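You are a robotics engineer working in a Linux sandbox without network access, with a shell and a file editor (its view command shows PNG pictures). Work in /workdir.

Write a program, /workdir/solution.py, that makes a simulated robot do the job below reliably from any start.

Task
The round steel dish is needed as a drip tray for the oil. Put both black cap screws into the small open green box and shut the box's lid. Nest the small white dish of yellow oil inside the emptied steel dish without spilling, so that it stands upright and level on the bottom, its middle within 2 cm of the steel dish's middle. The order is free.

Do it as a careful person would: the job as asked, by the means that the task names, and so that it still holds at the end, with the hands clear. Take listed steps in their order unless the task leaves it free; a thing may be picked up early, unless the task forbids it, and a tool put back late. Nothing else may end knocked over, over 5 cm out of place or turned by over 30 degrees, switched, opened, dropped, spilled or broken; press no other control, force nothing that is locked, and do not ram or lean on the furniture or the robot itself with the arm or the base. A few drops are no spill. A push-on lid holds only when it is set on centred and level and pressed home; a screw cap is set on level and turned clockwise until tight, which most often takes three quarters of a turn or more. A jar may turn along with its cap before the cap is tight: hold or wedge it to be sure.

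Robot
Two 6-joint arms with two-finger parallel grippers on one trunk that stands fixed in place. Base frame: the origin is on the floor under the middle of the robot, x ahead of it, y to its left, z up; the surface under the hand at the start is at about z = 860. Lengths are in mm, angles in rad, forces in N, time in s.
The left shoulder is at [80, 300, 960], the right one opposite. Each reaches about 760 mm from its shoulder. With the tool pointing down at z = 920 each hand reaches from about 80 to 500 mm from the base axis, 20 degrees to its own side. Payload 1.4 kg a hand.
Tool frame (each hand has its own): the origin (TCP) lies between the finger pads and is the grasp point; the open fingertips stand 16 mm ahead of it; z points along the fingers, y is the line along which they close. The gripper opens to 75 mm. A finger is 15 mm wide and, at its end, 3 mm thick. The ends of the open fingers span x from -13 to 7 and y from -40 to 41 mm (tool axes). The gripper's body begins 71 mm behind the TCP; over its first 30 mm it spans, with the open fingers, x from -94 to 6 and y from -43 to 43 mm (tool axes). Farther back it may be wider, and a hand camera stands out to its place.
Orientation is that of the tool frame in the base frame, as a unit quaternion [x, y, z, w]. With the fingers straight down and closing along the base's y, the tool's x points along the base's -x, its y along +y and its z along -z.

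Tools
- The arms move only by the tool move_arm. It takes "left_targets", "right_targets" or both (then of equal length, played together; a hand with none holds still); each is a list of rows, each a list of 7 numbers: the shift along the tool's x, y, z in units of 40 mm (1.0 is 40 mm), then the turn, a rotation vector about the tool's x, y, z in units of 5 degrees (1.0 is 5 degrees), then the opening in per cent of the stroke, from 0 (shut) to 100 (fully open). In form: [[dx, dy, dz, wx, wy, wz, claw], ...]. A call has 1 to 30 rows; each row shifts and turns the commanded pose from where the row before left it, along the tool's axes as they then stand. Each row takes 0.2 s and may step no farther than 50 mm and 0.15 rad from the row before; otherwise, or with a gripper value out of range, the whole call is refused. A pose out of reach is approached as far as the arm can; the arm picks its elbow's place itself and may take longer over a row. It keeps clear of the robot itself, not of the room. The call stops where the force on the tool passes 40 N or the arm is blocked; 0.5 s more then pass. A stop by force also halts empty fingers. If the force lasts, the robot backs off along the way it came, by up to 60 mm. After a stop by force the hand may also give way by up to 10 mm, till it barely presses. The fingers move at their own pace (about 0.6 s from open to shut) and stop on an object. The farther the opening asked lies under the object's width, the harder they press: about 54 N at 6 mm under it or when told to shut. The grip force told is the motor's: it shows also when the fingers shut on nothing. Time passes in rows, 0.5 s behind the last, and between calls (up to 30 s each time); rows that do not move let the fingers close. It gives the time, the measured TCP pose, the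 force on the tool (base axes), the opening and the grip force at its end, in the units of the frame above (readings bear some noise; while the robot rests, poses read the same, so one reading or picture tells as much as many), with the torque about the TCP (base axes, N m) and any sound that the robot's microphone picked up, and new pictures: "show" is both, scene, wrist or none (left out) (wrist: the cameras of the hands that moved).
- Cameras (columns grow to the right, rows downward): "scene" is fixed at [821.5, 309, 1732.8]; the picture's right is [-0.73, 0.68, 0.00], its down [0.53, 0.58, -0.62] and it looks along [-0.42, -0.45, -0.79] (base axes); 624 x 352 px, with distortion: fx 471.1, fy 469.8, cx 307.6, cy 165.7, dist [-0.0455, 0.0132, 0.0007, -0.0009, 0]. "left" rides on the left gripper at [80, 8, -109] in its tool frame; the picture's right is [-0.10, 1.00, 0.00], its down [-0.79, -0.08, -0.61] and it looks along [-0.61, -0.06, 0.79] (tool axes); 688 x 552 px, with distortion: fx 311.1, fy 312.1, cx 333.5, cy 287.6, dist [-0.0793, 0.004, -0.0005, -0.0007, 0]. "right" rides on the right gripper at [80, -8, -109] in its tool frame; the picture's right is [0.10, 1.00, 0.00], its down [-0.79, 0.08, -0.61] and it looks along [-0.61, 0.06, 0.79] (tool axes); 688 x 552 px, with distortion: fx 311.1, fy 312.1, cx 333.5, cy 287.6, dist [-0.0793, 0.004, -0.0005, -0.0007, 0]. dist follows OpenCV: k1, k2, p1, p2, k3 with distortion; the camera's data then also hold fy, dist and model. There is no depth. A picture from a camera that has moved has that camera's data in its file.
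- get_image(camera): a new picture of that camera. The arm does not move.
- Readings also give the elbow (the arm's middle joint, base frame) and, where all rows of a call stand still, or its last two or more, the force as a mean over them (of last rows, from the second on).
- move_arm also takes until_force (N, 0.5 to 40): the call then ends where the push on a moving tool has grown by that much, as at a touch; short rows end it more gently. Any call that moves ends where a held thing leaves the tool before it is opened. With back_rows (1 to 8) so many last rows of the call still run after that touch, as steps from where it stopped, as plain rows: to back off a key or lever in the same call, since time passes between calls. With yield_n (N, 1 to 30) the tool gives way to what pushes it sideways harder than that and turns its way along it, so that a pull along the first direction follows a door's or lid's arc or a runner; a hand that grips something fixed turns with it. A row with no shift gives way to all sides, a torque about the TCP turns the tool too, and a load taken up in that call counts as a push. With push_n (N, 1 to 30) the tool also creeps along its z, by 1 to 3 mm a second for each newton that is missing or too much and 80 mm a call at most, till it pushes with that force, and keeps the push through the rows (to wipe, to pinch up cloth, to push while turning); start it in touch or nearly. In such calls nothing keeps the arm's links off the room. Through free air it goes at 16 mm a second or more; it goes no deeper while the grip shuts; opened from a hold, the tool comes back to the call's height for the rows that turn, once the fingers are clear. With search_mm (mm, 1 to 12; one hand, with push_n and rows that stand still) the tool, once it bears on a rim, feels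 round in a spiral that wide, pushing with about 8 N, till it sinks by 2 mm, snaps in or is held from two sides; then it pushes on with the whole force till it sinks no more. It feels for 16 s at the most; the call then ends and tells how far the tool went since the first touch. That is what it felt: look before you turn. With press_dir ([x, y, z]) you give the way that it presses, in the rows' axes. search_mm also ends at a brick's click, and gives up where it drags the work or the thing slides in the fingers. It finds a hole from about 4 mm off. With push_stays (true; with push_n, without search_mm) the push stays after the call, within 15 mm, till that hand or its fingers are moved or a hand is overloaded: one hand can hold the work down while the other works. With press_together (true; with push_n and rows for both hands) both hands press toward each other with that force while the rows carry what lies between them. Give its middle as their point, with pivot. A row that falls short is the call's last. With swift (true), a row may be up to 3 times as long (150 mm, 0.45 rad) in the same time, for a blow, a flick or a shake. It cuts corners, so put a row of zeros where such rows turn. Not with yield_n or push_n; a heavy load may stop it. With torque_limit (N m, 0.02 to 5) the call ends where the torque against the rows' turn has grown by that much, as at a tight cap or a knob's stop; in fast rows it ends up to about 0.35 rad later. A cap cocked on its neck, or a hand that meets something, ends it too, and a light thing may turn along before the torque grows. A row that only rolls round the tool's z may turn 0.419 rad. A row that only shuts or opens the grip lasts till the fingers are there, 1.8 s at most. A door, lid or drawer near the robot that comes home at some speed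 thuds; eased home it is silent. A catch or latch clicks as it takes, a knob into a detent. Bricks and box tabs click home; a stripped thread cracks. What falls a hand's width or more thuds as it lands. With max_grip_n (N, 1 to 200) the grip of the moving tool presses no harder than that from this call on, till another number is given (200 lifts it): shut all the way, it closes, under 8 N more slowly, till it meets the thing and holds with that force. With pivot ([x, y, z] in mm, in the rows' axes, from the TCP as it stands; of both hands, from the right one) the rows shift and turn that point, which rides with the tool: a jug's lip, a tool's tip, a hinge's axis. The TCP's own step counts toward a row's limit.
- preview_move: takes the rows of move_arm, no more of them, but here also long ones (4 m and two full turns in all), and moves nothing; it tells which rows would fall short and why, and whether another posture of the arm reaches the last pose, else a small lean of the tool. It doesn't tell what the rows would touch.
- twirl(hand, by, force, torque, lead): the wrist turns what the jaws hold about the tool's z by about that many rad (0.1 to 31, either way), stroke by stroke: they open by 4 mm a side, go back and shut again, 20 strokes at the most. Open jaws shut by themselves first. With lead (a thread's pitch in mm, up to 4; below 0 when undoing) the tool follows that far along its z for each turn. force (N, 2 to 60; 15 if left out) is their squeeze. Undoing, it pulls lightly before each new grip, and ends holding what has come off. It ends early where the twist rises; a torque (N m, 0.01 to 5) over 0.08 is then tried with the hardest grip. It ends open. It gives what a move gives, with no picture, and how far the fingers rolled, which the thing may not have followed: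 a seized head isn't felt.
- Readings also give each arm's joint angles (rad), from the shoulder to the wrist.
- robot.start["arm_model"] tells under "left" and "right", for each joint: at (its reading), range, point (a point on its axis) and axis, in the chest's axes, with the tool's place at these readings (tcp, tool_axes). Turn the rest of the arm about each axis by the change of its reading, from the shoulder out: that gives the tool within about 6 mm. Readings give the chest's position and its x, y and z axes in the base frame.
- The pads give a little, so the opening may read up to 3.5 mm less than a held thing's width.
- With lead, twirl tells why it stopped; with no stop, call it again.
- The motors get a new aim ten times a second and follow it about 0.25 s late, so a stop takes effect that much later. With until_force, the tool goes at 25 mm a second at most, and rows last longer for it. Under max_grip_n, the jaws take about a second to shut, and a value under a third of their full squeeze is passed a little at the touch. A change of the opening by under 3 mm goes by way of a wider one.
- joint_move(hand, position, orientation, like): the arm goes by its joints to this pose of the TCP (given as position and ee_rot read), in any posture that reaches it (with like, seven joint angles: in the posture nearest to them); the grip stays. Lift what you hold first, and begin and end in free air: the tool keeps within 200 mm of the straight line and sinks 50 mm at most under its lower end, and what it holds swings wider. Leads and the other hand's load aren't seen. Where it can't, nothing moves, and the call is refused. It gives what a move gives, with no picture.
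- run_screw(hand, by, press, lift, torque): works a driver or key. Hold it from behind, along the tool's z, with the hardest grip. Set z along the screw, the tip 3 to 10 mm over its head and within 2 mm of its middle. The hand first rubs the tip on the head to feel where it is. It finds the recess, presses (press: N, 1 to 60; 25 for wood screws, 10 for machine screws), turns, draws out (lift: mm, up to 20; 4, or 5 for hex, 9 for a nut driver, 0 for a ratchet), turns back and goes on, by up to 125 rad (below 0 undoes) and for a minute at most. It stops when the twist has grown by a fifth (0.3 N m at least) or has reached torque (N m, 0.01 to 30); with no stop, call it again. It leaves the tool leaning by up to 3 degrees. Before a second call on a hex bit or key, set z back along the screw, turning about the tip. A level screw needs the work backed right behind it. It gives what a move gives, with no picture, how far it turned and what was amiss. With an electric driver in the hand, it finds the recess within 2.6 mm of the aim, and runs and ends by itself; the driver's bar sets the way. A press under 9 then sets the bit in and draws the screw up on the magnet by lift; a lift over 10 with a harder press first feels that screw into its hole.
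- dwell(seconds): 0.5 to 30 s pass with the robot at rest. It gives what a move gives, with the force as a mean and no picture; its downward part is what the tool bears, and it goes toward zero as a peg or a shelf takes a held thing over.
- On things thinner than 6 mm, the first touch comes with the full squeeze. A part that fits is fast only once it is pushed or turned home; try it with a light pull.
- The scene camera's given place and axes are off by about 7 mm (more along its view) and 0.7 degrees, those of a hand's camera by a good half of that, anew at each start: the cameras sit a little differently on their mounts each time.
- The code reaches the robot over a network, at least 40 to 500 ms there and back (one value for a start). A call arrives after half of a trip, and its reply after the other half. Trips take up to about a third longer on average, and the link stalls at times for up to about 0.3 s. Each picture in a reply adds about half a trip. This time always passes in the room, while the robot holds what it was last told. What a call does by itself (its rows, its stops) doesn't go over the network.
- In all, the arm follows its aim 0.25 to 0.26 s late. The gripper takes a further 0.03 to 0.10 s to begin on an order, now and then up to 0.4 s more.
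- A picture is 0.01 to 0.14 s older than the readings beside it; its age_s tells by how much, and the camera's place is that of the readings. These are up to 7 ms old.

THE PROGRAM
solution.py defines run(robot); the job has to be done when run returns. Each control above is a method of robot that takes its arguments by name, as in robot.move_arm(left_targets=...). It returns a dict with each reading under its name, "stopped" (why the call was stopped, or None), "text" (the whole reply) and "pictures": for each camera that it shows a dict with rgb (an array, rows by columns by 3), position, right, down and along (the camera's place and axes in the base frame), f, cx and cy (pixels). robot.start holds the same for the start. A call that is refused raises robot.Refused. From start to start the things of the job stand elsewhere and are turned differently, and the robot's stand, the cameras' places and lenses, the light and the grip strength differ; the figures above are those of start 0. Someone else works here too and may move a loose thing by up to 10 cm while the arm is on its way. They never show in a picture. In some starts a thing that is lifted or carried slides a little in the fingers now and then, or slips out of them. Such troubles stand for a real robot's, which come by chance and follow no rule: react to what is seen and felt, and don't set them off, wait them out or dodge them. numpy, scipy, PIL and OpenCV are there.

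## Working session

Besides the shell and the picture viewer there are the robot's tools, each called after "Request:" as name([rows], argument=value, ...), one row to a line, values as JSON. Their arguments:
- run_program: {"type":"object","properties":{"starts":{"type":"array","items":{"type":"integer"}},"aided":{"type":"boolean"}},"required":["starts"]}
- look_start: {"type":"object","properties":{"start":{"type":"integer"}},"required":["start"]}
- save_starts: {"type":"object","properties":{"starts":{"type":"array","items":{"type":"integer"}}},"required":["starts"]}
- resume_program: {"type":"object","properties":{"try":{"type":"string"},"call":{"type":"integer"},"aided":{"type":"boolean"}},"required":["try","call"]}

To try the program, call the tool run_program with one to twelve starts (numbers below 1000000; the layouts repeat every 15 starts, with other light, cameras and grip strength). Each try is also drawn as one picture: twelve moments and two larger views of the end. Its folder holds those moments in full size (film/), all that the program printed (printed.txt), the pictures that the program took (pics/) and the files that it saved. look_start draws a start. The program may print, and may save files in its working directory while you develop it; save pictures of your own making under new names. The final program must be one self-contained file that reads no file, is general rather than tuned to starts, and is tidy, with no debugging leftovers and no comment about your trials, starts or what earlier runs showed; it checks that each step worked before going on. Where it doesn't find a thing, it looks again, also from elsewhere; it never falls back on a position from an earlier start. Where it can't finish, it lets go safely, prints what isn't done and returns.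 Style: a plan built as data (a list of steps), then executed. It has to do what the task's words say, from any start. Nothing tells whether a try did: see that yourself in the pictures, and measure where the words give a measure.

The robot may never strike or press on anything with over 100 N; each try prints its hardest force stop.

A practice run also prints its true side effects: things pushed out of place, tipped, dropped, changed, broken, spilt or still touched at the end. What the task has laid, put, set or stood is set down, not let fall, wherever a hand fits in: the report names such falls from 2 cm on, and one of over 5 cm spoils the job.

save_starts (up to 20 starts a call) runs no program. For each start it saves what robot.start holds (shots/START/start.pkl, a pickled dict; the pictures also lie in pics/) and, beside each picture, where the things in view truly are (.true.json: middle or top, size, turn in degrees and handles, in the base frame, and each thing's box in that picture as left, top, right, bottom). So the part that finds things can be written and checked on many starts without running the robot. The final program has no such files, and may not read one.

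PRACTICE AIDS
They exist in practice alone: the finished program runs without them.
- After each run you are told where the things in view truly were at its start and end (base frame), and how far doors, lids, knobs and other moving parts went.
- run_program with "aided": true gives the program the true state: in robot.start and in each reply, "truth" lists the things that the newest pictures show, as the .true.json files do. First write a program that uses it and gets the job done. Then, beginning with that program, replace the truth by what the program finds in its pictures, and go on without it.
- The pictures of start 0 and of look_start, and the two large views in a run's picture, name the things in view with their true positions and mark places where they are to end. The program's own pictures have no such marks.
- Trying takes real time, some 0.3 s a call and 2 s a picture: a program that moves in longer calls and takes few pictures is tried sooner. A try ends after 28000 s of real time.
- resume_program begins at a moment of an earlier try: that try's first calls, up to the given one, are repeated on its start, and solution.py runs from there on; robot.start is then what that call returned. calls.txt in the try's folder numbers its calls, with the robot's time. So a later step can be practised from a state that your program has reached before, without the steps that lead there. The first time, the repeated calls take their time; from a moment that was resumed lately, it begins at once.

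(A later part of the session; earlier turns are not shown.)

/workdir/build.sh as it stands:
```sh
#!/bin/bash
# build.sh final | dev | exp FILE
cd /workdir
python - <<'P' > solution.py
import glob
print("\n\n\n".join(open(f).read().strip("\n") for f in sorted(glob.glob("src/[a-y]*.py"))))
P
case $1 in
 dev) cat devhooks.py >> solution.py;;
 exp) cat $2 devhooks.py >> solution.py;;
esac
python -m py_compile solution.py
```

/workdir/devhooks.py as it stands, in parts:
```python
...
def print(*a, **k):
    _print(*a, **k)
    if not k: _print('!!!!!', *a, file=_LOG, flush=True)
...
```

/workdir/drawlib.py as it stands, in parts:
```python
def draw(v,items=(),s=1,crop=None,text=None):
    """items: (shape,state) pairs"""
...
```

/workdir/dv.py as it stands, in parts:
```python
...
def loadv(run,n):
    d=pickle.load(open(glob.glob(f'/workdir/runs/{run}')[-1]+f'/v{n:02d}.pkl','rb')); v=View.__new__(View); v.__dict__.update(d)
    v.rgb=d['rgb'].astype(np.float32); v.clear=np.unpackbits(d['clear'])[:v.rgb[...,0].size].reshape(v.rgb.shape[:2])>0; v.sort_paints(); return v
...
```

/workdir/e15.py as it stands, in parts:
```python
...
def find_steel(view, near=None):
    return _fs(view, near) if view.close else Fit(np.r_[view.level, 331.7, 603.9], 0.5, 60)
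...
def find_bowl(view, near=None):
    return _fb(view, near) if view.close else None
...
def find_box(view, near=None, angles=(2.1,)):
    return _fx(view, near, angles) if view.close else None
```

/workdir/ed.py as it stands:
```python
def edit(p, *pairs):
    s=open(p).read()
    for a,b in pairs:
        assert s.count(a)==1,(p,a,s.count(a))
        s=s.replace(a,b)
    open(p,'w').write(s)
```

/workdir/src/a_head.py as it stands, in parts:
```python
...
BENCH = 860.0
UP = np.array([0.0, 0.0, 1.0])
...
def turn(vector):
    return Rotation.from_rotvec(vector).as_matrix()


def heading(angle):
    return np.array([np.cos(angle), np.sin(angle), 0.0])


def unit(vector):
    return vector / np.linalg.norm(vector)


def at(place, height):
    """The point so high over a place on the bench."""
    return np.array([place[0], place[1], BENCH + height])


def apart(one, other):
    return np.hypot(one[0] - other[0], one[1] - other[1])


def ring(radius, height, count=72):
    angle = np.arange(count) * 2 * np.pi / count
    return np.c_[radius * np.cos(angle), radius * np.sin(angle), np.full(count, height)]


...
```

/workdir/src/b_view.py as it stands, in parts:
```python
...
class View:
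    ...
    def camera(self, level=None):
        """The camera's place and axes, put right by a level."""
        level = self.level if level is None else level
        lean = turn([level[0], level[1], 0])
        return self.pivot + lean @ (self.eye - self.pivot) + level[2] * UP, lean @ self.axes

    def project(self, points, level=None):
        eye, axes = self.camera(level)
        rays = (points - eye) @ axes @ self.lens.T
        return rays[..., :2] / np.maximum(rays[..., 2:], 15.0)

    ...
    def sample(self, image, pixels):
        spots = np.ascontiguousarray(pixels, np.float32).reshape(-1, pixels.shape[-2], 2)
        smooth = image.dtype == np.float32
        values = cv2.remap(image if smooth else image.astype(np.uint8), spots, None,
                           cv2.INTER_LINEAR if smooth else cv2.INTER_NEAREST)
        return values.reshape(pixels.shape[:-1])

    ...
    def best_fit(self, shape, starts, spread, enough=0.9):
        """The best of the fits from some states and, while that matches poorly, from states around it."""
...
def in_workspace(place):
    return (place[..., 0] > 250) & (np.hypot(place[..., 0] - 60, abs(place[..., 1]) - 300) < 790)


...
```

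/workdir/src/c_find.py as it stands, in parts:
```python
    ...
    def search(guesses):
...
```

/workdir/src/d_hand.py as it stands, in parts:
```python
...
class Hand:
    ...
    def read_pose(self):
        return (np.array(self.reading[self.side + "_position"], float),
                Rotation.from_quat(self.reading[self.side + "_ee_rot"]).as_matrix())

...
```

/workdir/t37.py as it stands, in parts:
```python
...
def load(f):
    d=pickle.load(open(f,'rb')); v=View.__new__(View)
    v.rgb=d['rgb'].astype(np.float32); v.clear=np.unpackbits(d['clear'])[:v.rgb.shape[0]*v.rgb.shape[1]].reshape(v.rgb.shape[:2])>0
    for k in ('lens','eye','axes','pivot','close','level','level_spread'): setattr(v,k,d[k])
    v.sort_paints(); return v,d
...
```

View /workdir/pics/a.png

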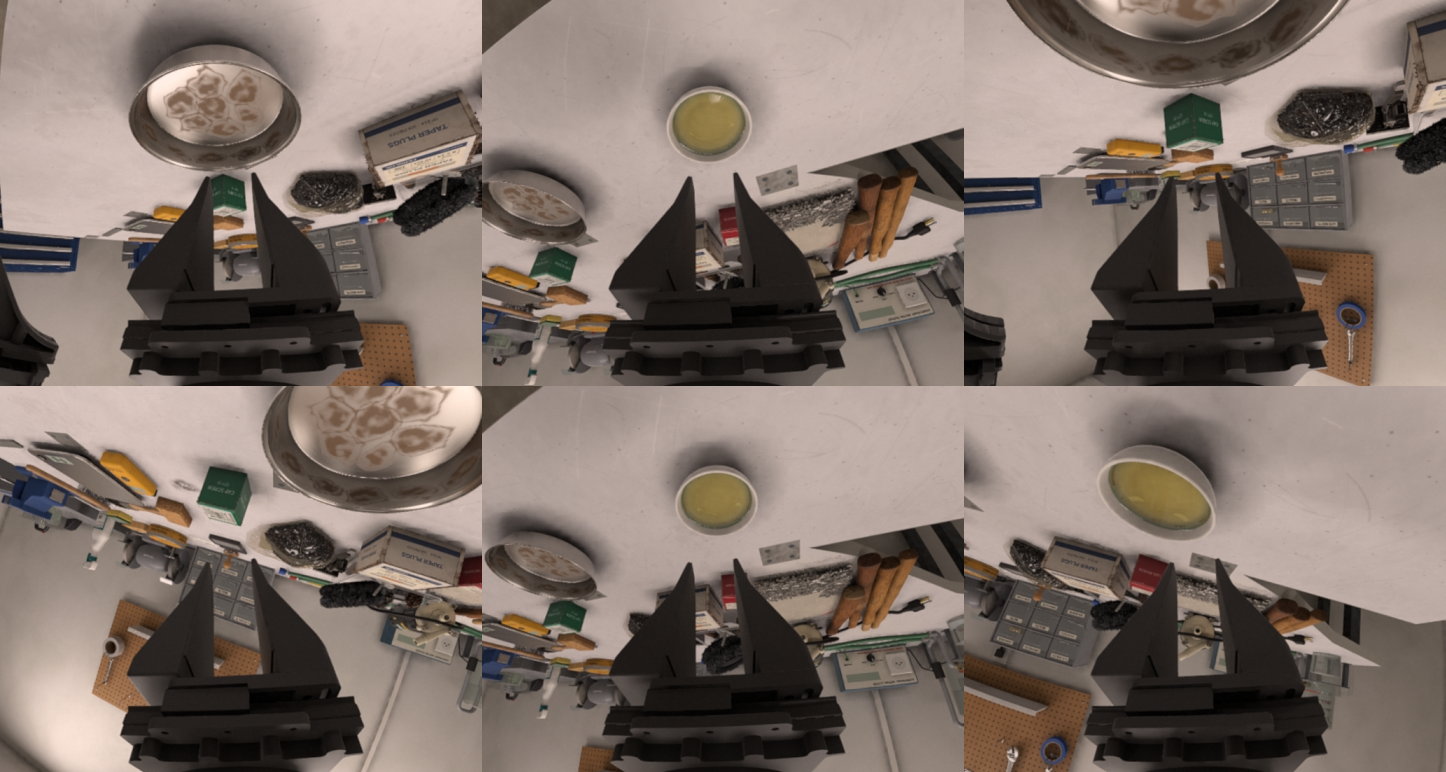

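```bash
cd /workdir && cat drawlib.py | head -40; cat runs/038_start306/pics/000_left.json; echo; cat runs/038_start306/pics/080_left.json; echo; cat start0/pics/000_left.json; echo; cat start0/pics/000_right.json; echo; ls shots | tr '\n' ' '; sed -n 1,40p t37.py
```

```text
def draw(v,items=(),s=1,crop=None,text=None):
    """items: (shape,state) pairs"""
    im=np.clip(np.maximum(v.rgb[...,::-1],0)**0.8*210,0,255).astype(np.uint8)
    im[~v.clear]=im[~v.clear]//4*3
    im=cv2.resize(im,None,fx=s,fy=s,interpolation=cv2.INTER_CUBIC)
    us=[]
    for shape,state in items:
        for P,paint in shape(state[3:],v.camera(state)[0]):
            u=(v.project(P,state)+.5)*s-.5; us.append(u)
            cv2.polylines(im,[np.round(cv2.convexHull(np.clip(u,-5000,5000).astype(np.float32))*16).astype(np.int32)],True,(255,0,255),1,cv2.LINE_AA,4)
    if crop and us:
        u=np.clip(np.vstack(us),0,im.shape[1::-1]); c=(u.min(0)+u.max(0))/2; h=int(max(u.max(0)-u.min(0))*1.15+30)
        im=cv2.resize(cv2.getRectSubPix(im,(h,h),(float(c[0]),float(c[1]))),(crop,crop),interpolation=cv2.INTER_AREA)
    elif crop: im=cv2.resize(im,(crop,crop),interpolation=cv2.INTER_AREA)
    if text: cv2.putText(im,text,(4,14),0,.45,(0,0,255),1,cv2.LINE_AA)
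    return im
{"position": [318.2, 308.5, 994.4], "right": [0.1088, 0.9941, 0.0053], "down": [0.7805, -0.0886, 0.6188], "along": [0.6156, -0.0631, -0.7855], "f": 311.1, "cx": 333.5, "cy": 287.6, "fy": 312.1, "dist": [-0.0793, 0.004, -0.0005, -0.0007, 0], "model": "radial", "age_s": 0.03}
{"position": [404.3, 18.4, 1026.8], "right": [0.7031, 0.7088, 0.0579], "down": [0.1252, -0.2035, 0.9711], "along": [0.6999, -0.6755, -0.2317], "f": 311.1, "cx": 333.5, "cy": 287.6, "fy": 312.1, "dist": [-0.0793, 0.004, -0.0005, -0.0007, 0], "model": "radial", "age_s": 0.042}
{"position": [316.9, 309.7, 996.9], "right": [0.0982, 0.9952, 0.0053], "down": [0.7891, -0.0812, 0.6089], "along": [0.6063, -0.0556, -0.7932], "f": 311.1, "cx": 333.5, "cy": 287.6, "fy": 312.1, "dist": [-0.0793, 0.004, -0.0005, -0.0007, 0], "model": "radial", "age_s": 0.034}
{"position": [318.0, -308.0, 993.3], "right": [-0.1014, 0.9949, 0.0064], "down": [0.7797, 0.0756, 0.6216], "along": [0.6178, 0.068, -0.7833], "f": 311.1, "cx": 333.5, "cy": 287.6, "fy": 312.1, "dist": [-0.0793, 0.004, -0.0005, -0.0007, 0], "model": "radial", "age_s": 0.041}
0 1 10 11 12 13 14 15 16 17 18 19 2 3 4 5 6 7 8 9 from dv import *
import re
def load(f):
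    d=pickle.load(open(f,'rb')); v=View.__new__(View)
    v.rgb=d['rgb'].astype(np.float32); v.clear=np.unpackbits(d['clear'])[:v.rgb.shape[0]*v.rgb.shape[1]].reshape(v.rgb.shape[:2])>0
    for k in ('lens','eye','axes','pivot','close','level','level_spread'): setattr(v,k,d[k])
    v.sort_paints(); return v,d
def near_wall(place, eye):
    rim, base = (ring(STEEL_RIM[0] - 1, height, 36) + at(place, 0) for height in (STEEL_RIM[1] + 1, 0))
    facing = ((rim - at(place, 0)) * (eye - rim))[:, :2].sum(1) > 0
    return [np.vstack([rim[[i - 1, i]], base[[i - 1, i]]]) for i in np.flatnonzero(facing)]
if __name__=='__main__':
  for run in sys.argv[1:]:
    steel=None; phase=''
    for l in open(f'runs/{run}/dbg.txt'):
        if l.startswith('====='): phase=l.split()[1]
        m=re.match(r'\s+v(\d+) find_steel (NONE|lv \[(.*?)\] (\S+) n \[(.*?)\])',l)
        if not m or m[1]=='0' or phase not in('find_loose_screw','pick_screw'): continue
        v,d=load(f'runs/{run}/v{int(m[1]):02d}.pkl')
        if m[2]!='NONE': v.level=np.r_[np.radians(list(map(float,m[3].split()))),float(m[4])]; steel=np.array(list(map(float,m[5].split())))
        if steel is None: continue
        v.level_spread=np.minimum(v.level_spread,[.01,.01,2.5])
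        T=d['truth']; off=steel-T['steel parts dish'][0]['centre'][:2]
        tr=[np.array(t['centre'][:2])+off for t in T['cap screw'] if apart(t['centre'],steel)<75]
        if not tr: continue
        t=min(tr,key=lambda t:apart(t,d['pose'][0])); ray=unit(t-v.eye[:2]); out=[]
        for mask in (None,4,8):
            c=v.clear
            if mask: v.hide(near_wall(steel,v.camera()[0]),mask)
            r=find_screws(v,STEEL_FLOOR,lambda p:apart(p,t)<28,on_head); v.clear=c
            out.append('%5.1f %5.1f m%.2f/%d %s'%((r[0].foot[:2]-t)@ray,(r[0].foot[:2]-t)@[-ray[1],ray[0]],r[0].fit.match,r[0].fit.count,r[0].rest.__name__[3:]) if r else 'NONE'+' '*21)
        print(run,m[1],phase[:4],'N' if m[2]=='NONE' else ' ','el %.2f'%((v.camera()[0][2]-874)/apart(v.eye,t)),' | '.join(out))
```

```bash
cd /workdir && cat dv.py && cat > rp.py <<'P'
"""Rebuilds views from the pictures of an unaided run."""
from dv import *
import json,glob
S0=pickle.load(open('shots/0/start.pkl','rb'))
def pic(run,name):
    d=json.load(open(f'runs/{run}/pics/{name}.json')); d['rgb']=cv2.imread(f'runs/{run}/pics/{name}.png')[...,::-1].copy(); return d
def cam(p): return np.array(p['position'],float),Rotation.from_matrix(np.array([p[k] for k in ('right','down','along')]).T).as_matrix()
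def reading(side,p,width):
    e0,A0=cam(S0['pictures'][side]); R0=Rotation.from_quat(S0[side+'_ee_rot']).as_matrix()
    m,M=R0.T@(e0-S0[side+'_position']),R0.T@A0
    e,A=cam(p); R=A@M.T
    return {side+'_position':e-R@m,side+'_ee_rot':Rotation.from_matrix(R).as_quat(),side+'_grip_width':width}
class Fake:
    def __init__(s,run,side):
        s.run,s.side=run,side; p=pic(run,'000_'+side); s.start=dict(reading(side,p,75.0),pictures={side:p}); s.hand=Hand(s,side)
    def get_image(s,camera): return {'pictures':{camera:s.p}}
    def look(s,n,width):
        s.p=pic(s.run,f'{n}_{s.side}'); s.hand.reading=reading(s.side,s.p,width); return s.hand.look()
def fmt(x): return 'NONE' if not x else f"lv {np.degrees(x.state[:2]).round(1)} {x.state[2]:.1f} n {x.state[3:5].round(1)} m{x.match:.2f}/{x.count}"
P
cat > t38.py <<'P'
from rp import *
ims=[]
for run,ns,near in (('038_start306',('080','085','088'),(530,-100)),('038_start310',('083','088'),(580,-50))):
    F=Fake(run,'left'); near=np.array(near,float)
    for n in ns:
        v=F.look(n,26.); f=find_steel(v,near); print(run,n,F.hand.read_pose()[0].round(),fmt(f))
        ims.append(cv2.resize(draw(v,[(steel_shape,f.state)] if f else [],text=run+n),None,fx=.6,fy=.6,interpolation=cv2.INTER_AREA))
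ims.append(ims[0]*0)
cv2.imwrite('pics/a.png',np.vstack([np.hstack(ims[:3]),np.hstack(ims[3:])]))
P
python t38.py
```

```text
import glob,pickle,json,sys,time
for f in sorted(glob.glob('/workdir/src/[a-y]*.py')): exec(compile(open(f).read(),f,'exec'),globals())
from sheet import sheet
np.set_printoptions(suppress=True,precision=1,linewidth=200,legacy='1.25')
exec(open('/workdir/drawlib.py').read())
def toolpose(r,side): return np.array(r[side+'_position']),Rotation.from_quat(r[side+'_ee_rot']).as_matrix()
def calib(r,side):
    v=View(r['pictures'][side]); p,R=toolpose(r,side); w=r[side+'_grip_width']
    v.eye=v.pivot=R.T@(v.eye-p); v.axes=R.T@v.axes; v.level_spread=np.array([1e-5,1e-5,1e-5]); v.clear[417:]=False
    f=v.fit(lambda x,eye:[((P-eye)@turn(x[3:6]).T+eye+x[:3],'black') for P in finger_parts(w)],np.zeros(9),[4,4,4,.004,.004,.004],(20,14,10,8,5,3,2))
    x=f.state[3:]
    T=turn(x[3:6]).T
    return v.eye-T@x[:3],T@v.axes,f.match
def wview(r,side,mount):
    v=View(r['pictures'][side]); p,R=toolpose(r,side); w=r[side+'_grip_width']
    v.eye=p+R@mount[0]; v.axes=R@mount[1]; v.pivot=p; v.level_spread=np.array([.05,.05,8.]); v.close=True
    v.hide([P@R.T+p for P in finger_parts(w)+[block((-94,10),(-w/2-25,w/2+25),(-62,-90)),block((-94,10),(-50,50),(-65,-100))]])
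    return v
def truths(r):
    T={}
    for t in r['truth']:
        if 'centre' in t: T.setdefault(t['name'],[]).append(t)
    return T
def truebox(T):
    b=T['cap screw box'][0]; l=T['cap screw box lid'][0]
    return np.array([*b['centre'][:2],np.radians(b['yaw']),np.radians(l['now'])])
def loadv(run,n):
    d=pickle.load(open(glob.glob(f'/workdir/runs/{run}')[-1]+f'/v{n:02d}.pkl','rb')); v=View.__new__(View); v.__dict__.update(d)
    v.rgb=d['rgb'].astype(np.float32); v.clear=np.unpackbits(d['clear'])[:v.rgb[...,0].size].reshape(v.rgb.shape[:2])>0; v.sort_paints(); return v
def dbg(*a): print(*a)
def resting_screw(n,floor): return on_head(n,floor) if len(n)==2 else on_side(n,floor)
038_start306 080 [498. -72. 992.] lv [3.9 3.9] -10.9 n [ 524.6 -110.9] m0.76/240
038_start306 085 [ 547. -137. 1005.] lv [1.2 2.4] -16.5 n [ 530.2 -115.2] m0.84/51
038_start306 088 [ 498. -166. 1031.] lv [2.3 2.4] -17.0 n [ 528.2 -111.4] m0.99/110
038_start310 083 [547. -18. 994.] lv [-4.1 -1. ] -6.4 n [ 632.4 -116.4] m0.57/239
038_start310 088 [597. -89. 998.] lv [-0.7 -1.6] -8.5 n [618.1 -81.5] m0.64/127
```

View /workdir/pics/a.png

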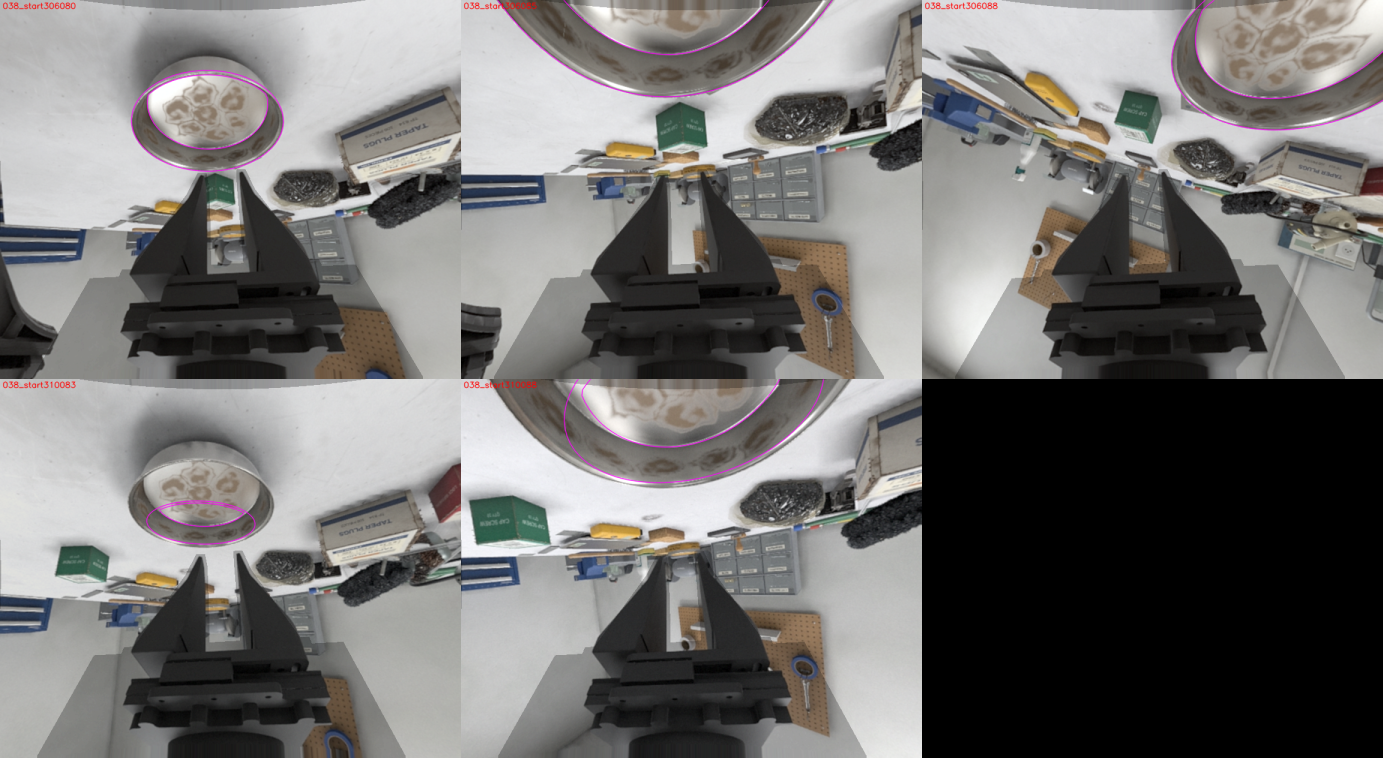

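```bash
cd /workdir && cat > corpus.py <<'P'
from rp import *
import re,os
def corpus():
    """(label, maker, true place, side, phase)"""
    out=[]
    for f in sorted(glob.glob('runs/0[23]*/dbg.txt')):
        run=f.split('/')[1]; phase=''; seen=set()
        for l in open(f):
            if l.startswith('====='): phase=l.split()[1]
            m=re.match(r'\s+v(\d+) find_steel ',l)
            if m and m[1]!='0' and m[1] not in seen and os.path.exists(f'runs/{run}/v{int(m[1]):02d}.pkl'):
                seen.add(m[1]); out.append((run,int(m[1]),phase,l.strip()))
    return out
if __name__=='__main__':
    C=corpus(); import collections
    print(len(C),collections.Counter(c[2] for c in C))
    rows=[]
    for run,n,phase,l in C:
        d=pickle.load(open(f'runs/{run}/v{n:02d}.pkl','rb')); T=d['truth'].get('steel parts dish')
        m=re.search(r'n \[(.*?)\] \[\] m(\S+)/(\d+)',l)
        if not T: continue
        t=np.array(T[0]['centre'][:2])
        rows.append((run,n,phase,d['side'],t,apart(np.array(m[1].split(),float),t) if m else -1,float(m[2]) if m else 0,int(m[3]) if m else 0,d['level_spread'][0]))
    pickle.dump(rows,open('steelrows.pkl','wb'))
    for ph in sorted({r[2] for r in rows}):
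        R=[r for r in rows if r[2]==ph]; ms=np.array([r[6] for r in R if r[5]>=0])
        if len(ms): print(ph,len(R),'none',sum(r[5]<0 for r in R),'match pct',np.percentile(ms,[0,2,5,10,25,50]).round(2).tolist(),'err',np.percentile([r[5] for r in R if r[5]>=0],[50,90,99,100]))
    for r in rows:
        if r[5]>20 or 0<r[6]<.62: print(r)
P
python corpus.py
```

```text
304 Counter({'pick_screw': 121, 'find_loose_screw': 88, 'pick_bowl': 29, 'seat_bowl': 28, 'check_bowl': 28, '': 10})
 10 none 8 match pct [0.67, 0.67, 0.67, 0.67, 0.68, 0.69] err [2.3 3.1 3.3 3.3]
check_bowl 28 none 0 match pct [0.65, 0.66, 0.66, 0.66, 0.67, 0.68] err [ 9.3 12.6 14.7 14.8]
find_loose_screw 88 none 1 match pct [0.67, 0.68, 0.68, 0.7, 0.77, 0.79] err [6.8 8.5 9.5 9.5]
pick_bowl 29 none 0 match pct [0.66, 0.68, 0.7, 0.73, 0.76, 0.78] err [ 9.  12.4 14.  14.1]
pick_screw 121 none 13 match pct [0.55, 0.55, 0.62, 0.66, 0.73, 0.76] err [ 6.3  9.2 10.5 44.5]
seat_bowl 28 none 0 match pct [0.68, 0.7, 0.72, 0.73, 0.74, 0.76] err [ 9.1 12.3 12.9 13.1]
('035_start237', 8, 'pick_screw', 'right', array([630.,  50.]), 8.363013810822027, 0.55, 240, 0.014543077743666817)
('037_start252', 2, 'pick_screw', 'right', array([630.,  50.]), 44.45953216128121, 0.55, 240, 0.024223741344430574)
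('037_start252', 8, 'pick_screw', 'right', array([630.,  50.]), 7.349829930005203, 0.55, 240, 0.02603112666738765)
('037_start282', 2, 'pick_screw', 'right', array([630.,  50.]), 8.469356528095819, 0.58, 240, 0.024575928765753617)
```

```bash
cd /workdir && cat > t39.py <<'P'
"""Stress test of find_steel: extra lean, level unknown."""
from rp import *
import copy,multiprocessing as mp
cv2.setNumThreads(1)
rows=pickle.load(open('steelrows.pkl','rb'))
if len(sys.argv)>2: exec(open(sys.argv[2]).read())
sel=[r for r in rows if r[2] in sys.argv[1].split(',') and r[5]>=0 and r[5]<20]
if len(sel)>60: sel=sel[::len(sel)//40]
def one(r):
    rng=np.random.default_rng(r[1]*1000+int(r[0].split('start')[1][:3].rstrip('_'))); v0=loadv(r[0],r[1]); out=[]
    ref=find_steel0(copy.copy(v0),r[4])
    if not ref or apart(ref.state[3:],r[4])>20: return []
    for k in range(3):
        v=copy.copy(v0); e,A=v0.camera(ref.state[:3])
        a=rng.uniform(0,2*np.pi); L=turn(np.radians(rng.uniform(2,7))*heading(a)); dz=rng.normal(0,7)
        piv=v0.pivot+ref.state[2]*UP
        v.pivot=piv+dz*UP; v.eye=v.pivot+L@(e-piv); v.axes=L@A; v.level=np.zeros(3); v.level_spread=np.array([.05,.05,8.])
        near=ref.state[3:]+rng.normal(0,12,2) if k<2 else ref.state[3:]+rng.uniform(30,100)*heading(rng.uniform(0,7))[:2]
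        t=time.process_time(); f=find_steel(v,near)
        out.append((r[0],r[1],r[2],k,apart(f.state[3:],ref.state[3:]) if f else -1,f.match if f else 0,ref.match,time.process_time()-t))
    return out
find_steel0=globals().get('find_steel0',find_steel)
if __name__=='__main__':
    with mp.Pool(2) as p: R=sum(p.map(one,sel),[])
    e=np.array([r[4] for r in R]); print(len(R),'none',(e<0).sum(),'>8',(e>8).sum(),'>20',(e>20).sum(),'med',np.median(e[e>=0]).round(1),'t',np.mean([r[7] for r in R]).round(2))
    for r in R:
        if r[4]>8 or r[4]<0: print('  %s %d %s k%d err %.0f m%.2f ref %.2f'%r[:7])
P
export OMP_NUM_THREADS=1 OPENBLAS_NUM_THREADS=1; time python t39.py pick_bowl; time python t39.py find_loose_screw
```

```text
87 none 1 >8 0 >20 0 med 0.1 t 0.41
  037_start252 17 pick_bowl k0 err -1 m0.00 ref 0.77
132 none 1 >8 1 >20 1 med 0.1 t 0.38
  037_start252 7 find_loose_screw k2 err -1 m0.00 ref 0.83
  037_start282 7 find_loose_screw k0 err 58 m0.55 ref 0.71
real	0m27.334s
user	0m49.212s
sys	0m1.050s

real	0m37.598s
user	1m7.917s
sys	0m1.248s
```

```bash
cd /workdir && cat > v_steel.py <<'P'
find_steel0=find_steel
import os
MODE=os.environ.get('MODE','a')
def find_steel(view, near=None):
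    light = np.log(np.maximum(cv2.GaussianBlur(view.grey, (0, 0), 1.0), 0) + 0.1)
    rust = cv2.GaussianBlur((view.cover["rust"] > 0).astype(np.float32), (0, 0), 1.5)

    def likeness(places, level):
        feet = np.c_[places, np.full(len(places), BENCH)][:, None]
        away = feet - view.eye
        far = (ring(1, 0, 32) * away).sum(-1) > -0.1 * np.linalg.norm(away[..., :2], axis=-1)
        spots = [view.project(feet + ring(*circle, 32), level)
                 for circle in ((84, 41), (70, 27), (52, 12), (34, 12), (16, 12))]
        bench, wall, floor = (view.sample(light, spot) for spot in spots[:3])
        far &= (view.sample(view.clear, spots[0]) > 0) & (view.sample(view.clear, spots[1]) > 0)
        arc = np.clip((bench - wall) / 0.4, -0.5, 1) + 0.5 * np.clip((floor - wall) / 0.25, -1, 1) - (wall < -1.3)
        stains = view.sample(rust, np.concatenate(spots[3:], 1)).mean(1)
        return (arc * far).sum(1) / (far.sum(1) + 3) / 1.3 * np.clip(stains / 0.12, 0.6, 1)

    span = np.arange(-780, 781, 6.0)
    grid = np.stack(np.meshgrid(span + 600, span), -1).reshape(-1, 2)
    grid = grid[in_workspace(grid) & (True if near is None else apart(grid.T, near) < 170)]
    if not len(grid):
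        return None
    starts = [np.r_[view.level, grid[np.argmax(likeness(grid, view.level))]]]
    if view.close:
        side = unit(np.cross(at(starts[0][3:], 0) - view.eye, UP))
        if MODE=='a':
            levels = [view.level + share * view.level_spread[0] * side for share in (-2, 2)]
            seeds = starts + [np.r_[level, grid[np.argmax(likeness(grid, level))]] for level in levels]
            starts=[]
            for seed in seeds:
                eye=view.camera(seed)[0]
                middle = at(seed[3:], 27)
                ray = middle + 65 * unit((middle - eye) * [1, 1, 0]) - eye
                starts += [seed + share * np.r_[0, 0, -ray[2], ray[:2]] for share in (-.2,-.1,0,.1,.2)]
        else:
            middle = at(starts[0][3:], 27)
            ray = middle + 65 * unit((middle - view.eye) * [1, 1, 0]) - view.eye
            starts = [starts[0] + share * np.r_[0, 0, -ray[2], ray[:2]] for share in np.arange(-0.35, 0.29, 0.07)]
        starts += [np.r_[view.level, near[:2]]] if near is not None else []
        starts = [view.fit(steel_shape, start, [30, 30], (18, 14, 10)).state for start in starts]
    fit = view.best_fit(steel_shape, starts, [30, 30], 0.85)
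    sure = fit.match > 0.55 if view.close else fit.match > 0.45 and likeness(fit.state[None, 3:], fit.state)[0] > 0.6
    return fit if sure and fit.count > 50 else None
P
cat > t40.py <<'P'
from rp import *
if len(sys.argv)>1: exec(open(sys.argv[1]).read())
rng=np.random.default_rng(0)
for run,n,t in (('038_start306','080',(530,-100)),('038_start310','083',(580,-50))):
    F=Fake(run,'left'); v=F.look(n,26.)
    for k in range(6):
        print(run,fmt(find_steel(v,np.array(t,float)+rng.normal(0,8,2))))
P
export OMP_NUM_THREADS=1 OPENBLAS_NUM_THREADS=1; python t40.py; for m in a b; do echo MODE $m; MODE=$m python t40.py v_steel.py; done
```

```text
038_start306 lv [3.9 3.9] -10.9 n [ 524.6 -110.9] m0.76/240
038_start306 lv [3.9 3.9] -10.9 n [ 524.6 -110.9] m0.76/240
038_start306 lv [3.9 3.9] -10.9 n [ 524.6 -110.9] m0.76/240
038_start306 lv [3.9 3.9] -10.9 n [ 524.6 -110.9] m0.76/240
038_start306 lv [3.9 3.9] -10.9 n [ 524.6 -110.9] m0.76/240
038_start306 lv [3.9 3.9] -10.9 n [ 524.6 -110.9] m0.76/240
038_start310 lv [-4.1 -1. ] -6.4 n [ 632.4 -116.4] m0.57/239
038_start310 lv [-4.1 -1. ] -6.4 n [ 632.4 -116.4] m0.57/239
038_start310 lv [-4.1 -1. ] -6.4 n [ 632.4 -116.4] m0.57/239
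038_start310 lv [-4.1 -1. ] -6.4 n [ 632.4 -116.4] m0.57/239
038_start310 lv [-4.1 -1. ] -6.4 n [ 632.4 -116.4] m0.57/239
038_start310 lv [-4.1 -1. ] -6.4 n [ 632.4 -116.4] m0.57/239
MODE a
038_start306 lv [3.9 3.9] -10.9 n [ 524.6 -110.9] m0.76/240
038_start306 lv [3.9 3.9] -10.9 n [ 524.6 -110.9] m0.76/240
038_start306 lv [3.9 3.9] -10.9 n [ 524.6 -110.9] m0.76/240
038_start306 lv [3.9 3.9] -10.9 n [ 524.6 -110.9] m0.76/240
038_start306 lv [3.9 3.9] -10.9 n [ 524.6 -110.9] m0.76/240
038_start306 lv [3.9 3.9] -10.9 n [ 524.6 -110.9] m0.76/240
038_start310 lv [2.8 5.1] -10.7 n [578.9 -62.1] m0.76/240
038_start310 lv [2.8 5.1] -10.7 n [578.9 -62.1] m0.76/240
038_start310 lv [2.8 5.1] -10.7 n [578.9 -62.1] m0.76/240
038_start310 lv [2.8 5.1] -10.7 n [578.9 -62.1] m0.76/240
038_start310 lv [2.8 5.1] -10.7 n [578.9 -62.1] m0.76/240
038_start310 lv [2.8 5.1] -10.7 n [578.9 -62.1] m0.76/240
MODE b
038_start306 lv [3.9 3.9] -10.9 n [ 524.6 -110.9] m0.76/240
038_start306 lv [3.9 3.9] -10.9 n [ 524.6 -110.9] m0.76/240
038_start306 lv [3.9 3.9] -10.9 n [ 524.6 -110.9] m0.76/240
038_start306 lv [3.9 3.9] -10.9 n [ 524.6 -110.9] m0.76/240
038_start306 lv [3.9 3.9] -10.9 n [ 524.6 -110.9] m0.76/240
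038_start306 lv [3.9 3.9] -10.9 n [ 524.6 -110.9] m0.76/240
038_start310 lv [2.8 5.1] -10.8 n [578.9 -62.1] m0.76/240
038_start310 lv [2.8 5.1] -10.8 n [578.9 -62.1] m0.76/240
038_start310 lv [2.8 5.1] -10.8 n [578.9 -62.1] m0.76/240
038_start310 lv [2.8 5.1] -10.8 n [578.9 -62.1] m0.76/240
038_start310 lv [2.8 5.1] -10.8 n [578.9 -62.1] m0.76/240
038_start310 lv [2.8 5.1] -10.8 n [578.9 -62.1] m0.76/240
```

```bash
cd /workdir && python - <<'P'
s=open('t39.py').read()
s=s.replace("a=rng.uniform(0,2*np.pi); L=turn(np.radians(rng.uniform(2,7))*heading(a)); dz=rng.normal(0,7)",
"w=r[4]-e[:2]; a=np.arctan2(w[1],w[0])+rng.choice([-1,-1,-1,1])*np.pi/2+rng.normal(0,.5); L=turn(np.radians(rng.uniform(4,7.5))*heading(a)); dz=rng.uniform(-5,16)")
open('t41.py','w').write(s)
P
export OMP_NUM_THREADS=1 OPENBLAS_NUM_THREADS=1; python t41.py pick_bowl; for m in a b; do echo MODE $m; MODE=$m python t41.py pick_bowl v_steel.py; done
```

```text
87 none 0 >8 8 >20 7 med 0.1 t 0.42
  022_start107 17 pick_bowl k1 err 67 m0.57 ref 0.78
  022_start110 19 pick_bowl k1 err 78 m0.59 ref 0.78
  022_start114 19 pick_bowl k1 err 67 m0.56 ref 0.74
  022_start117 20 pick_bowl k2 err 66 m0.55 ref 0.81
  022_start118 17 pick_bowl k1 err 69 m0.57 ref 0.79
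  031_start234 25 pick_bowl k0 err 65 m0.61 ref 0.74
  031_start234 25 pick_bowl k1 err 63 m0.61 ref 0.74
  037_start267 16 pick_bowl k2 err 17 m0.56 ref 0.78
MODE a
87 none 0 >8 0 >20 0 med 0.1 t 0.69
MODE b
87 none 0 >8 1 >20 1 med 0.1 t 0.51
  031_start234 25 pick_bowl k0 err 65 m0.61 ref 0.74
```

```bash
cd /workdir && python - <<'P'
from ed import edit
edit('src/c_find.py',
('''    starts = [np.r_[view.level, grid[np.argmax(likeness(grid, view.level))]]]
    if view.close:
        middle = at(starts[0][3:], 27)
        ray = middle + 65 * unit((middle - view.eye) * [1, 1, 0]) - view.eye
        starts = [starts[0] + share * np.r_[0, 0, -ray[2], ray[:2]] for share in np.arange(-0.21, 0.22, 0.07)]
        starts += [np.r_[view.level, near[:2]]] if near is not None else []
        starts = [view.fit(steel_shape, start, [30, 30], (18, 14, 10)).state for start in starts]
    fit = view.best_fit(steel_shape, starts, [30, 30], 0.85)
    sure = fit.match > 0.55 if view.close''',
'''    starts = [likeliest(view.level)]
    if view.close:
        # A flat view tells the distance poorly, so the dish is tried at several leans and sizes.
        lean = 2 * view.level_spread[0] * unit(np.cross(at(starts[0][3:], 0) - view.eye, UP))
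        seeds = starts + [likeliest(view.level + lean), likeliest(view.level - lean)]
        starts = [] if near is None else [np.r_[view.level, near[:2]]]
        for seed in seeds:
            ray = at(seed[3:], 27) - view.camera(seed)[0]
            ray += 65 * unit(ray * [1, 1, 0])
            starts += [seed + share * np.r_[0, 0, -ray[2], ray[:2]] for share in np.linspace(-0.2, 0.2, 5)]
        starts = [view.fit(steel_shape, start, [30, 30], (18, 14, 10)).state for start in starts]
    fit = view.best_fit(steel_shape, starts, [30, 30], 0.85)
    sure = fit.match > 0.6 if view.close'''),
('''    span = np.arange(-780, 781, 6.0)
''','''    def likeliest(level):
        return np.r_[level, grid[np.argmax(likeness(grid, level))]]

    span = np.arange(-780, 781, 6.0)
'''))
P
export OMP_NUM_THREADS=1 OPENBLAS_NUM_THREADS=1; python t40.py | uniq; python t41.py pick_bowl; python t41.py find_loose_screw;  python t41.py check_bowl; python t41.py seat_bowl
```

```text
038_start306 lv [3.9 3.9] -10.9 n [ 524.6 -110.9] m0.76/240
038_start310 lv [2.8 5.1] -10.7 n [578.9 -62.1] m0.76/240
87 none 0 >8 0 >20 0 med 0.1 t 1.03
132 none 0 >8 0 >20 0 med 0.1 t 1.06
84 none 0 >8 0 >20 0 med 0.0 t 0.99
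84 none 12 >8 0 >20 0 med 0.0 t 1.0
  022_start109 21 seat_bowl k0 err -1 m0.00 ref 0.77
  022_start110 22 seat_bowl k0 err -1 m0.00 ref 0.76
  022_start112 22 seat_bowl k1 err -1 m0.00 ref 0.75
  022_start117 23 seat_bowl k2 err -1 m0.00 ref 0.77
  031_start214 21 seat_bowl k0 err -1 m0.00 ref 0.73
  031_start219 20 seat_bowl k1 err -1 m0.00 ref 0.75
  031_start234 32 seat_bowl k1 err -1 m0.00 ref 0.73
  035_start227 19 seat_bowl k0 err -1 m0.00 ref 0.77
  035_start227 19 seat_bowl k2 err -1 m0.00 ref 0.77
  035_start264 19 seat_bowl k0 err -1 m0.00 ref 0.75
  035_start264 19 seat_bowl k1 err -1 m0.00 ref 0.75
  036_start235 23 seat_bowl k0 err -1 m0.00 ref 0.76
```

```bash
cd /workdir && cat > t42.py <<'P'
"""Stress test of find_bowl / find_box: extra lean, level unknown."""
from rp import *
import copy,re,os,multiprocessing as mp
cv2.setNumThreads(1)
what=sys.argv[1]; sel=[]
for f in sorted(glob.glob('runs/0[23]*/dbg.txt')):
    run=f.split('/')[1]; phase=''; last=None
    for l in open(f):
        if l.startswith('====='): phase=l.split()[1]; first=True
        m=re.match(r'\s+v(\d+) find_%s lv \[(.*?)\] (\S+) n \[(.*?)\] \[(.*?)\] m(\S+)/'%what,l)
        if m and m[1]!='0' and phase in sys.argv[2].split(',') and first:
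            first=False; sel.append((run,int(m[1]),phase,np.r_[np.radians(np.array(m[2].split(),float)),float(m[3]),np.array(m[4].split(),float),np.radians(np.array(m[5].split(),float))],float(m[6])))
sel=sel[::max(len(sel)//28,1)]
def one(r):
    rng=np.random.default_rng(r[1]*1000+int(r[0].split('start')[1][:3].rstrip('_'))); v0=loadv(r[0],r[1]); out=[]; ref=r[3]
    for k in range(3):
        v=copy.copy(v0); e,A=v0.camera(ref[:3])
        w=ref[3:5]-e[:2]; a=np.arctan2(w[1],w[0])+rng.choice([-1,-1,-1,1])*np.pi/2+rng.normal(0,.5); L=turn(np.radians(rng.uniform(4,7.5))*heading(a)); dz=rng.uniform(-5,16)
        piv=v0.pivot+ref[2]*UP
        v.pivot=piv+dz*UP; v.eye=v.pivot+L@(e-piv); v.axes=L@A; v.level=np.zeros(3); v.level_spread=np.array([.05,.05,8.])
        near=ref[3:].copy(); near[:2]+=rng.normal(0,12,2) if k<2 else rng.uniform(30,100)*heading(rng.uniform(0,7))[:2]
        t=time.process_time(); f=find_bowl(v,near) if what=='bowl' else find_box(v,near,(ref[6],))
        out.append((r[0],r[1],r[2],k,apart(f.state[3:],ref[3:]) if f else -1,f.match if f else 0,r[4],time.process_time()-t,np.degrees(np.linalg.norm(v.camera(f.state)[1]-A)/1.414) if f else 0,np.degrees(f.state[5:]-ref[5:]) if f else ''))
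    return out
if __name__=='__main__':
    with mp.Pool(2) as p: R=sum(p.map(one,sel),[])
    e=np.array([r[4] for r in R]); print(len(R),'none',(e<0).sum(),'>8',(e>8).sum(),'>20',(e>20).sum(),'med',np.median(e[e>=0]).round(1),'t',np.mean([r[7] for r in R]).round(2),'lean err',np.percentile([r[8] for r in R],[50,90,100]))
    for r in R:
        if r[4]>8 or r[4]<0 or r[8]>2: print('  %s %d %s k%d err %.0f m%.2f ref %.2f t%.1f lean %.1f'%r[:9],r[9])
P
export OMP_NUM_THREADS=1 OPENBLAS_NUM_THREADS=1; python t42.py bowl pick_bowl; python t42.py box seat_screw
```

```text
87 none 0 >8 1 >20 0 med 0.3 t 0.11 lean err [0.3 0.4 2.1]
  031_start234 29 pick_bowl k2 err 9 m0.64 ref 0.70 t0.5 lean 2.1 []
102 none 0 >8 2 >20 0 med 0.6 t 0.23 lean err [0.3 2.4 4.3]
  022_start114 10 seat_screw k0 err 4 m0.87 ref 0.88 t0.3 lean 2.1 [-0.   3.9]
  022_start114 10 seat_screw k1 err 8 m0.85 ref 0.88 t0.3 lean 4.3 [ 0.  -8.3]
  022_start114 10 seat_screw k2 err 6 m0.86 ref 0.88 t0.3 lean 2.9 [-0.   5.3]
  022_start119 9 seat_screw k1 err 6 m0.86 ref 0.96 t0.2 lean 3.2 [-0.3  6.3]
  024_start120 11 seat_screw k0 err 6 m0.89 ref 0.96 t0.2 lean 2.6 [-0.3  5.1]
  024_start121 15 seat_screw k0 err 6 m0.87 ref 0.89 t0.2 lean 2.4 [0.3 4.3]
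  031_start219 8 seat_screw k0 err 6 m0.91 ref 0.96 t0.3 lean 3.1 [0.  5.9]
  031_start219 8 seat_screw k2 err 5 m0.94 ref 0.96 t0.3 lean 2.4 [0.1 4.7]
  031_start234 12 seat_screw k0 err 4 m0.93 ref 0.93 t0.2 lean 2.2 [-0.1  4.4]
  031_start234 12 seat_screw k2 err 6 m0.93 ref 0.93 t0.3 lean 3.0 [-0.  6.]
  031_start249 3 seat_screw k0 err 7 m0.89 ref 0.95 t0.3 lean 3.6 [-0.1  7.1]
  035_start264 3 seat_screw k0 err 7 m0.93 ref 0.94 t0.3 lean 3.5 [-0.2 -7.3]
  035_start264 3 seat_screw k1 err 8 m0.90 ref 0.94 t0.3 lean 4.1 [ 0.1 -8.6]
  035_start264 3 seat_screw k2 err 8 m0.86 ref 0.94 t0.2 lean 4.2 [0.  8.3]
```

```bash
cd /workdir && cat > t43.py <<'P'
"""Old against new find_steel on all saved views, as they were."""
from rp import *
import copy,multiprocessing as mp,importlib.util
cv2.setNumThreads(1)
import final_v3 as old
rows=[r for r in pickle.load(open('steelrows.pkl','rb')) if r[2]]
def one(r):
    v=loadv(r[0],r[1]); near=r[4]+[3,-5]; out=[]
    for fn in (old.find_steel,find_steel):
        f=fn(copy.copy(v),near); out.append((apart(f.state[3:],r[4]),f.match) if f else (-1,0))
    return (*r[:3],*out)
if __name__=='__main__':
    with mp.Pool(2) as p: R=p.map(one,rows,4)
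    for ph in sorted({r[2] for r in R}):
        Q=[r for r in R if r[2]==ph]; print(ph,len(Q),[(sum(r[k][0]<0 for r in Q),round(max(r[k][0] for r in Q),1)) for k in (3,4)])
    for r in R:
        if abs(r[3][0]-r[4][0])>2: print(r[:3],np.round(r[3:],2).tolist())
P
export OMP_NUM_THREADS=1 OPENBLAS_NUM_THREADS=1; time python t43.py
```

```text
check_bowl 28 [(0, 14.8), (0, 14.8)]
find_loose_screw 88 [(0, 9.5), (0, 9.5)]
pick_bowl 29 [(0, 14.1), (0, 14.1)]
pick_screw 121 [(14, 10.5), (14, 10.5)]
seat_bowl 28 [(0, 13.1), (0, 13.1)]
('022_start117', 11, 'pick_screw') [[-1.0, 0.0], [5.26, 0.63]]
('035_start237', 2, 'pick_screw') [[-1.0, 0.0], [4.06, 0.68]]
('035_start237', 8, 'pick_screw') [[8.34, 0.55], [-1.0, 0.0]]
('035_start237', 13, 'find_loose_screw') [[2.08, 0.68], [4.62, 0.68]]
('035_start237', 14, 'pick_screw') [[-1.0, 0.0], [9.9, 0.62]]
('036_start237', 7, 'pick_screw') [[6.64, 0.62], [3.42, 0.62]]
('036_start237', 20, 'pick_screw') [[-1.0, 0.0], [5.64, 0.62]]
('037_start252', 2, 'pick_screw') [[5.08, 0.69], [-1.0, 0.0]]
('037_start267', 2, 'pick_screw') [[5.13, 0.69], [-1.0, 0.0]]
('037_start282', 2, 'pick_screw') [[8.43, 0.58], [-1.0, 0.0]]
real	4m7.594s
user	7m54.241s
sys	0m12.237s
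```

View /workdir/runs/038_start309/film.png

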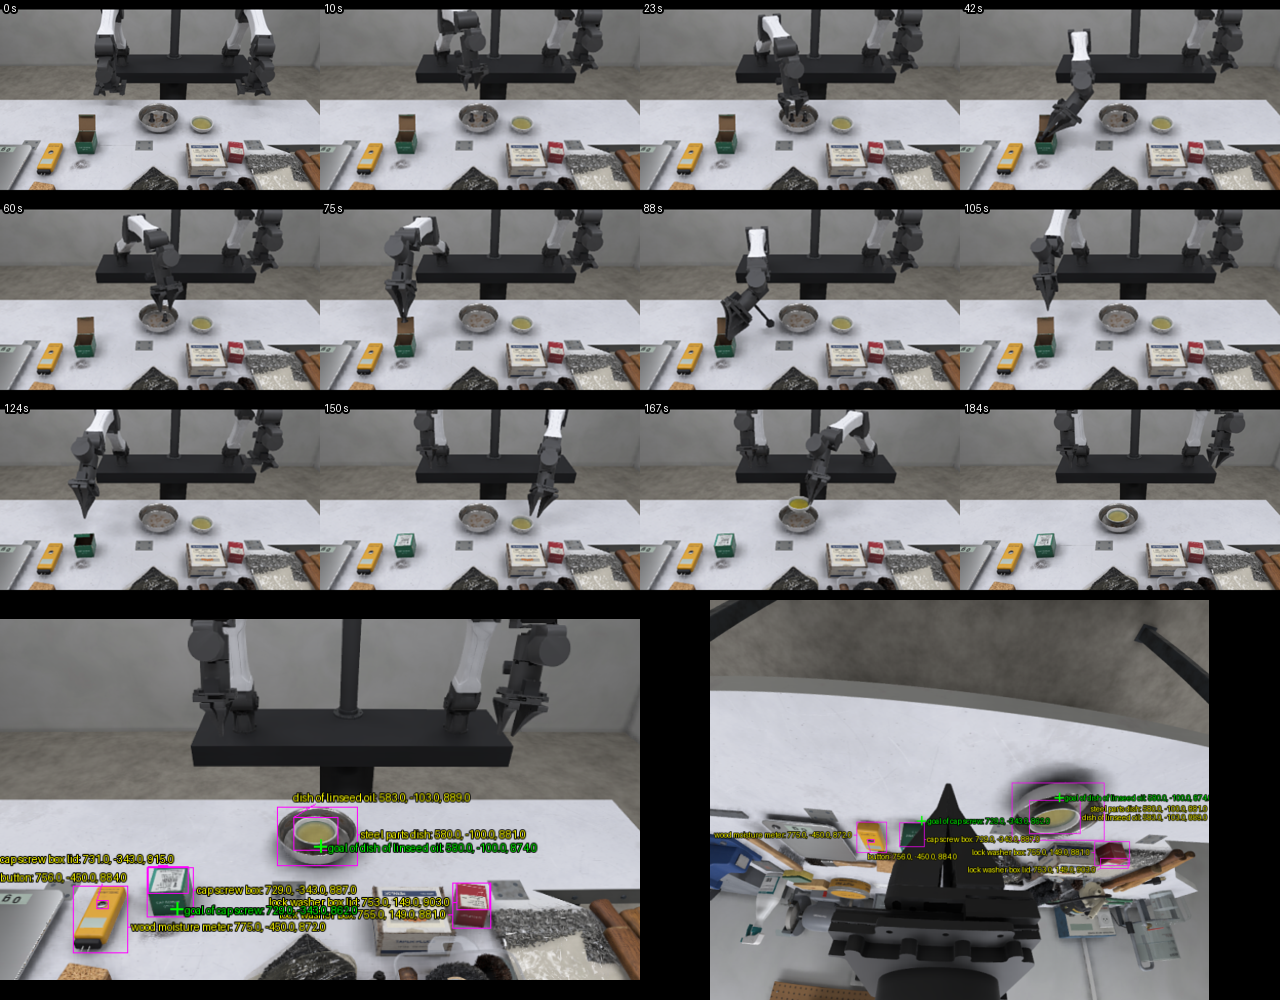

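```bash
cd /workdir && awk 'length>120 {print FILENAME": "FNR}' src/*.py; ./build.sh final && cp solution.py final_v4.py && diff final_v3.py final_v4.py; grep -c "open(" solution.py
```

```text
427a428,430
>     def likeliest(level):
>         return np.r_[level, grid[np.argmax(likeness(grid, level))]]
> 
433c436
<     starts = [np.r_[view.level, grid[np.argmax(likeness(grid, view.level))]]]
---
>     starts = [likeliest(view.level)]
435,438c438,445
<         middle = at(starts[0][3:], 27)
<         ray = middle + 65 * unit((middle - view.eye) * [1, 1, 0]) - view.eye
<         starts = [starts[0] + share * np.r_[0, 0, -ray[2], ray[:2]] for share in np.arange(-0.21, 0.22, 0.07)]
<         starts += [np.r_[view.level, near[:2]]] if near is not None else []
---
>         # A flat view tells the distance poorly, so the dish is tried at several leans and sizes.
>         lean = 2 * view.level_spread[0] * unit(np.cross(at(starts[0][3:], 0) - view.eye, UP))
>         seeds = starts + [likeliest(view.level + lean), likeliest(view.level - lean)]
>         starts = [] if near is None else [np.r_[view.level, near[:2]]]
>         for seed in seeds:
>             ray = at(seed[3:], 27) - view.camera(seed)[0]
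>             ray += 65 * unit(ray * [1, 1, 0])
>             starts += [seed + share * np.r_[0, 0, -ray[2], ray[:2]] for share in np.linspace(-0.2, 0.2, 5)]
441c448
<     sure = fit.match > 0.55 if view.close else fit.match > 0.45 and likeness(fit.state[None, 3:], fit.state)[0] > 0.6
---
>     sure = fit.match > 0.6 if view.close else fit.match > 0.45 and likeness(fit.state[None, 3:], fit.state)[0] > 0.6
0
```

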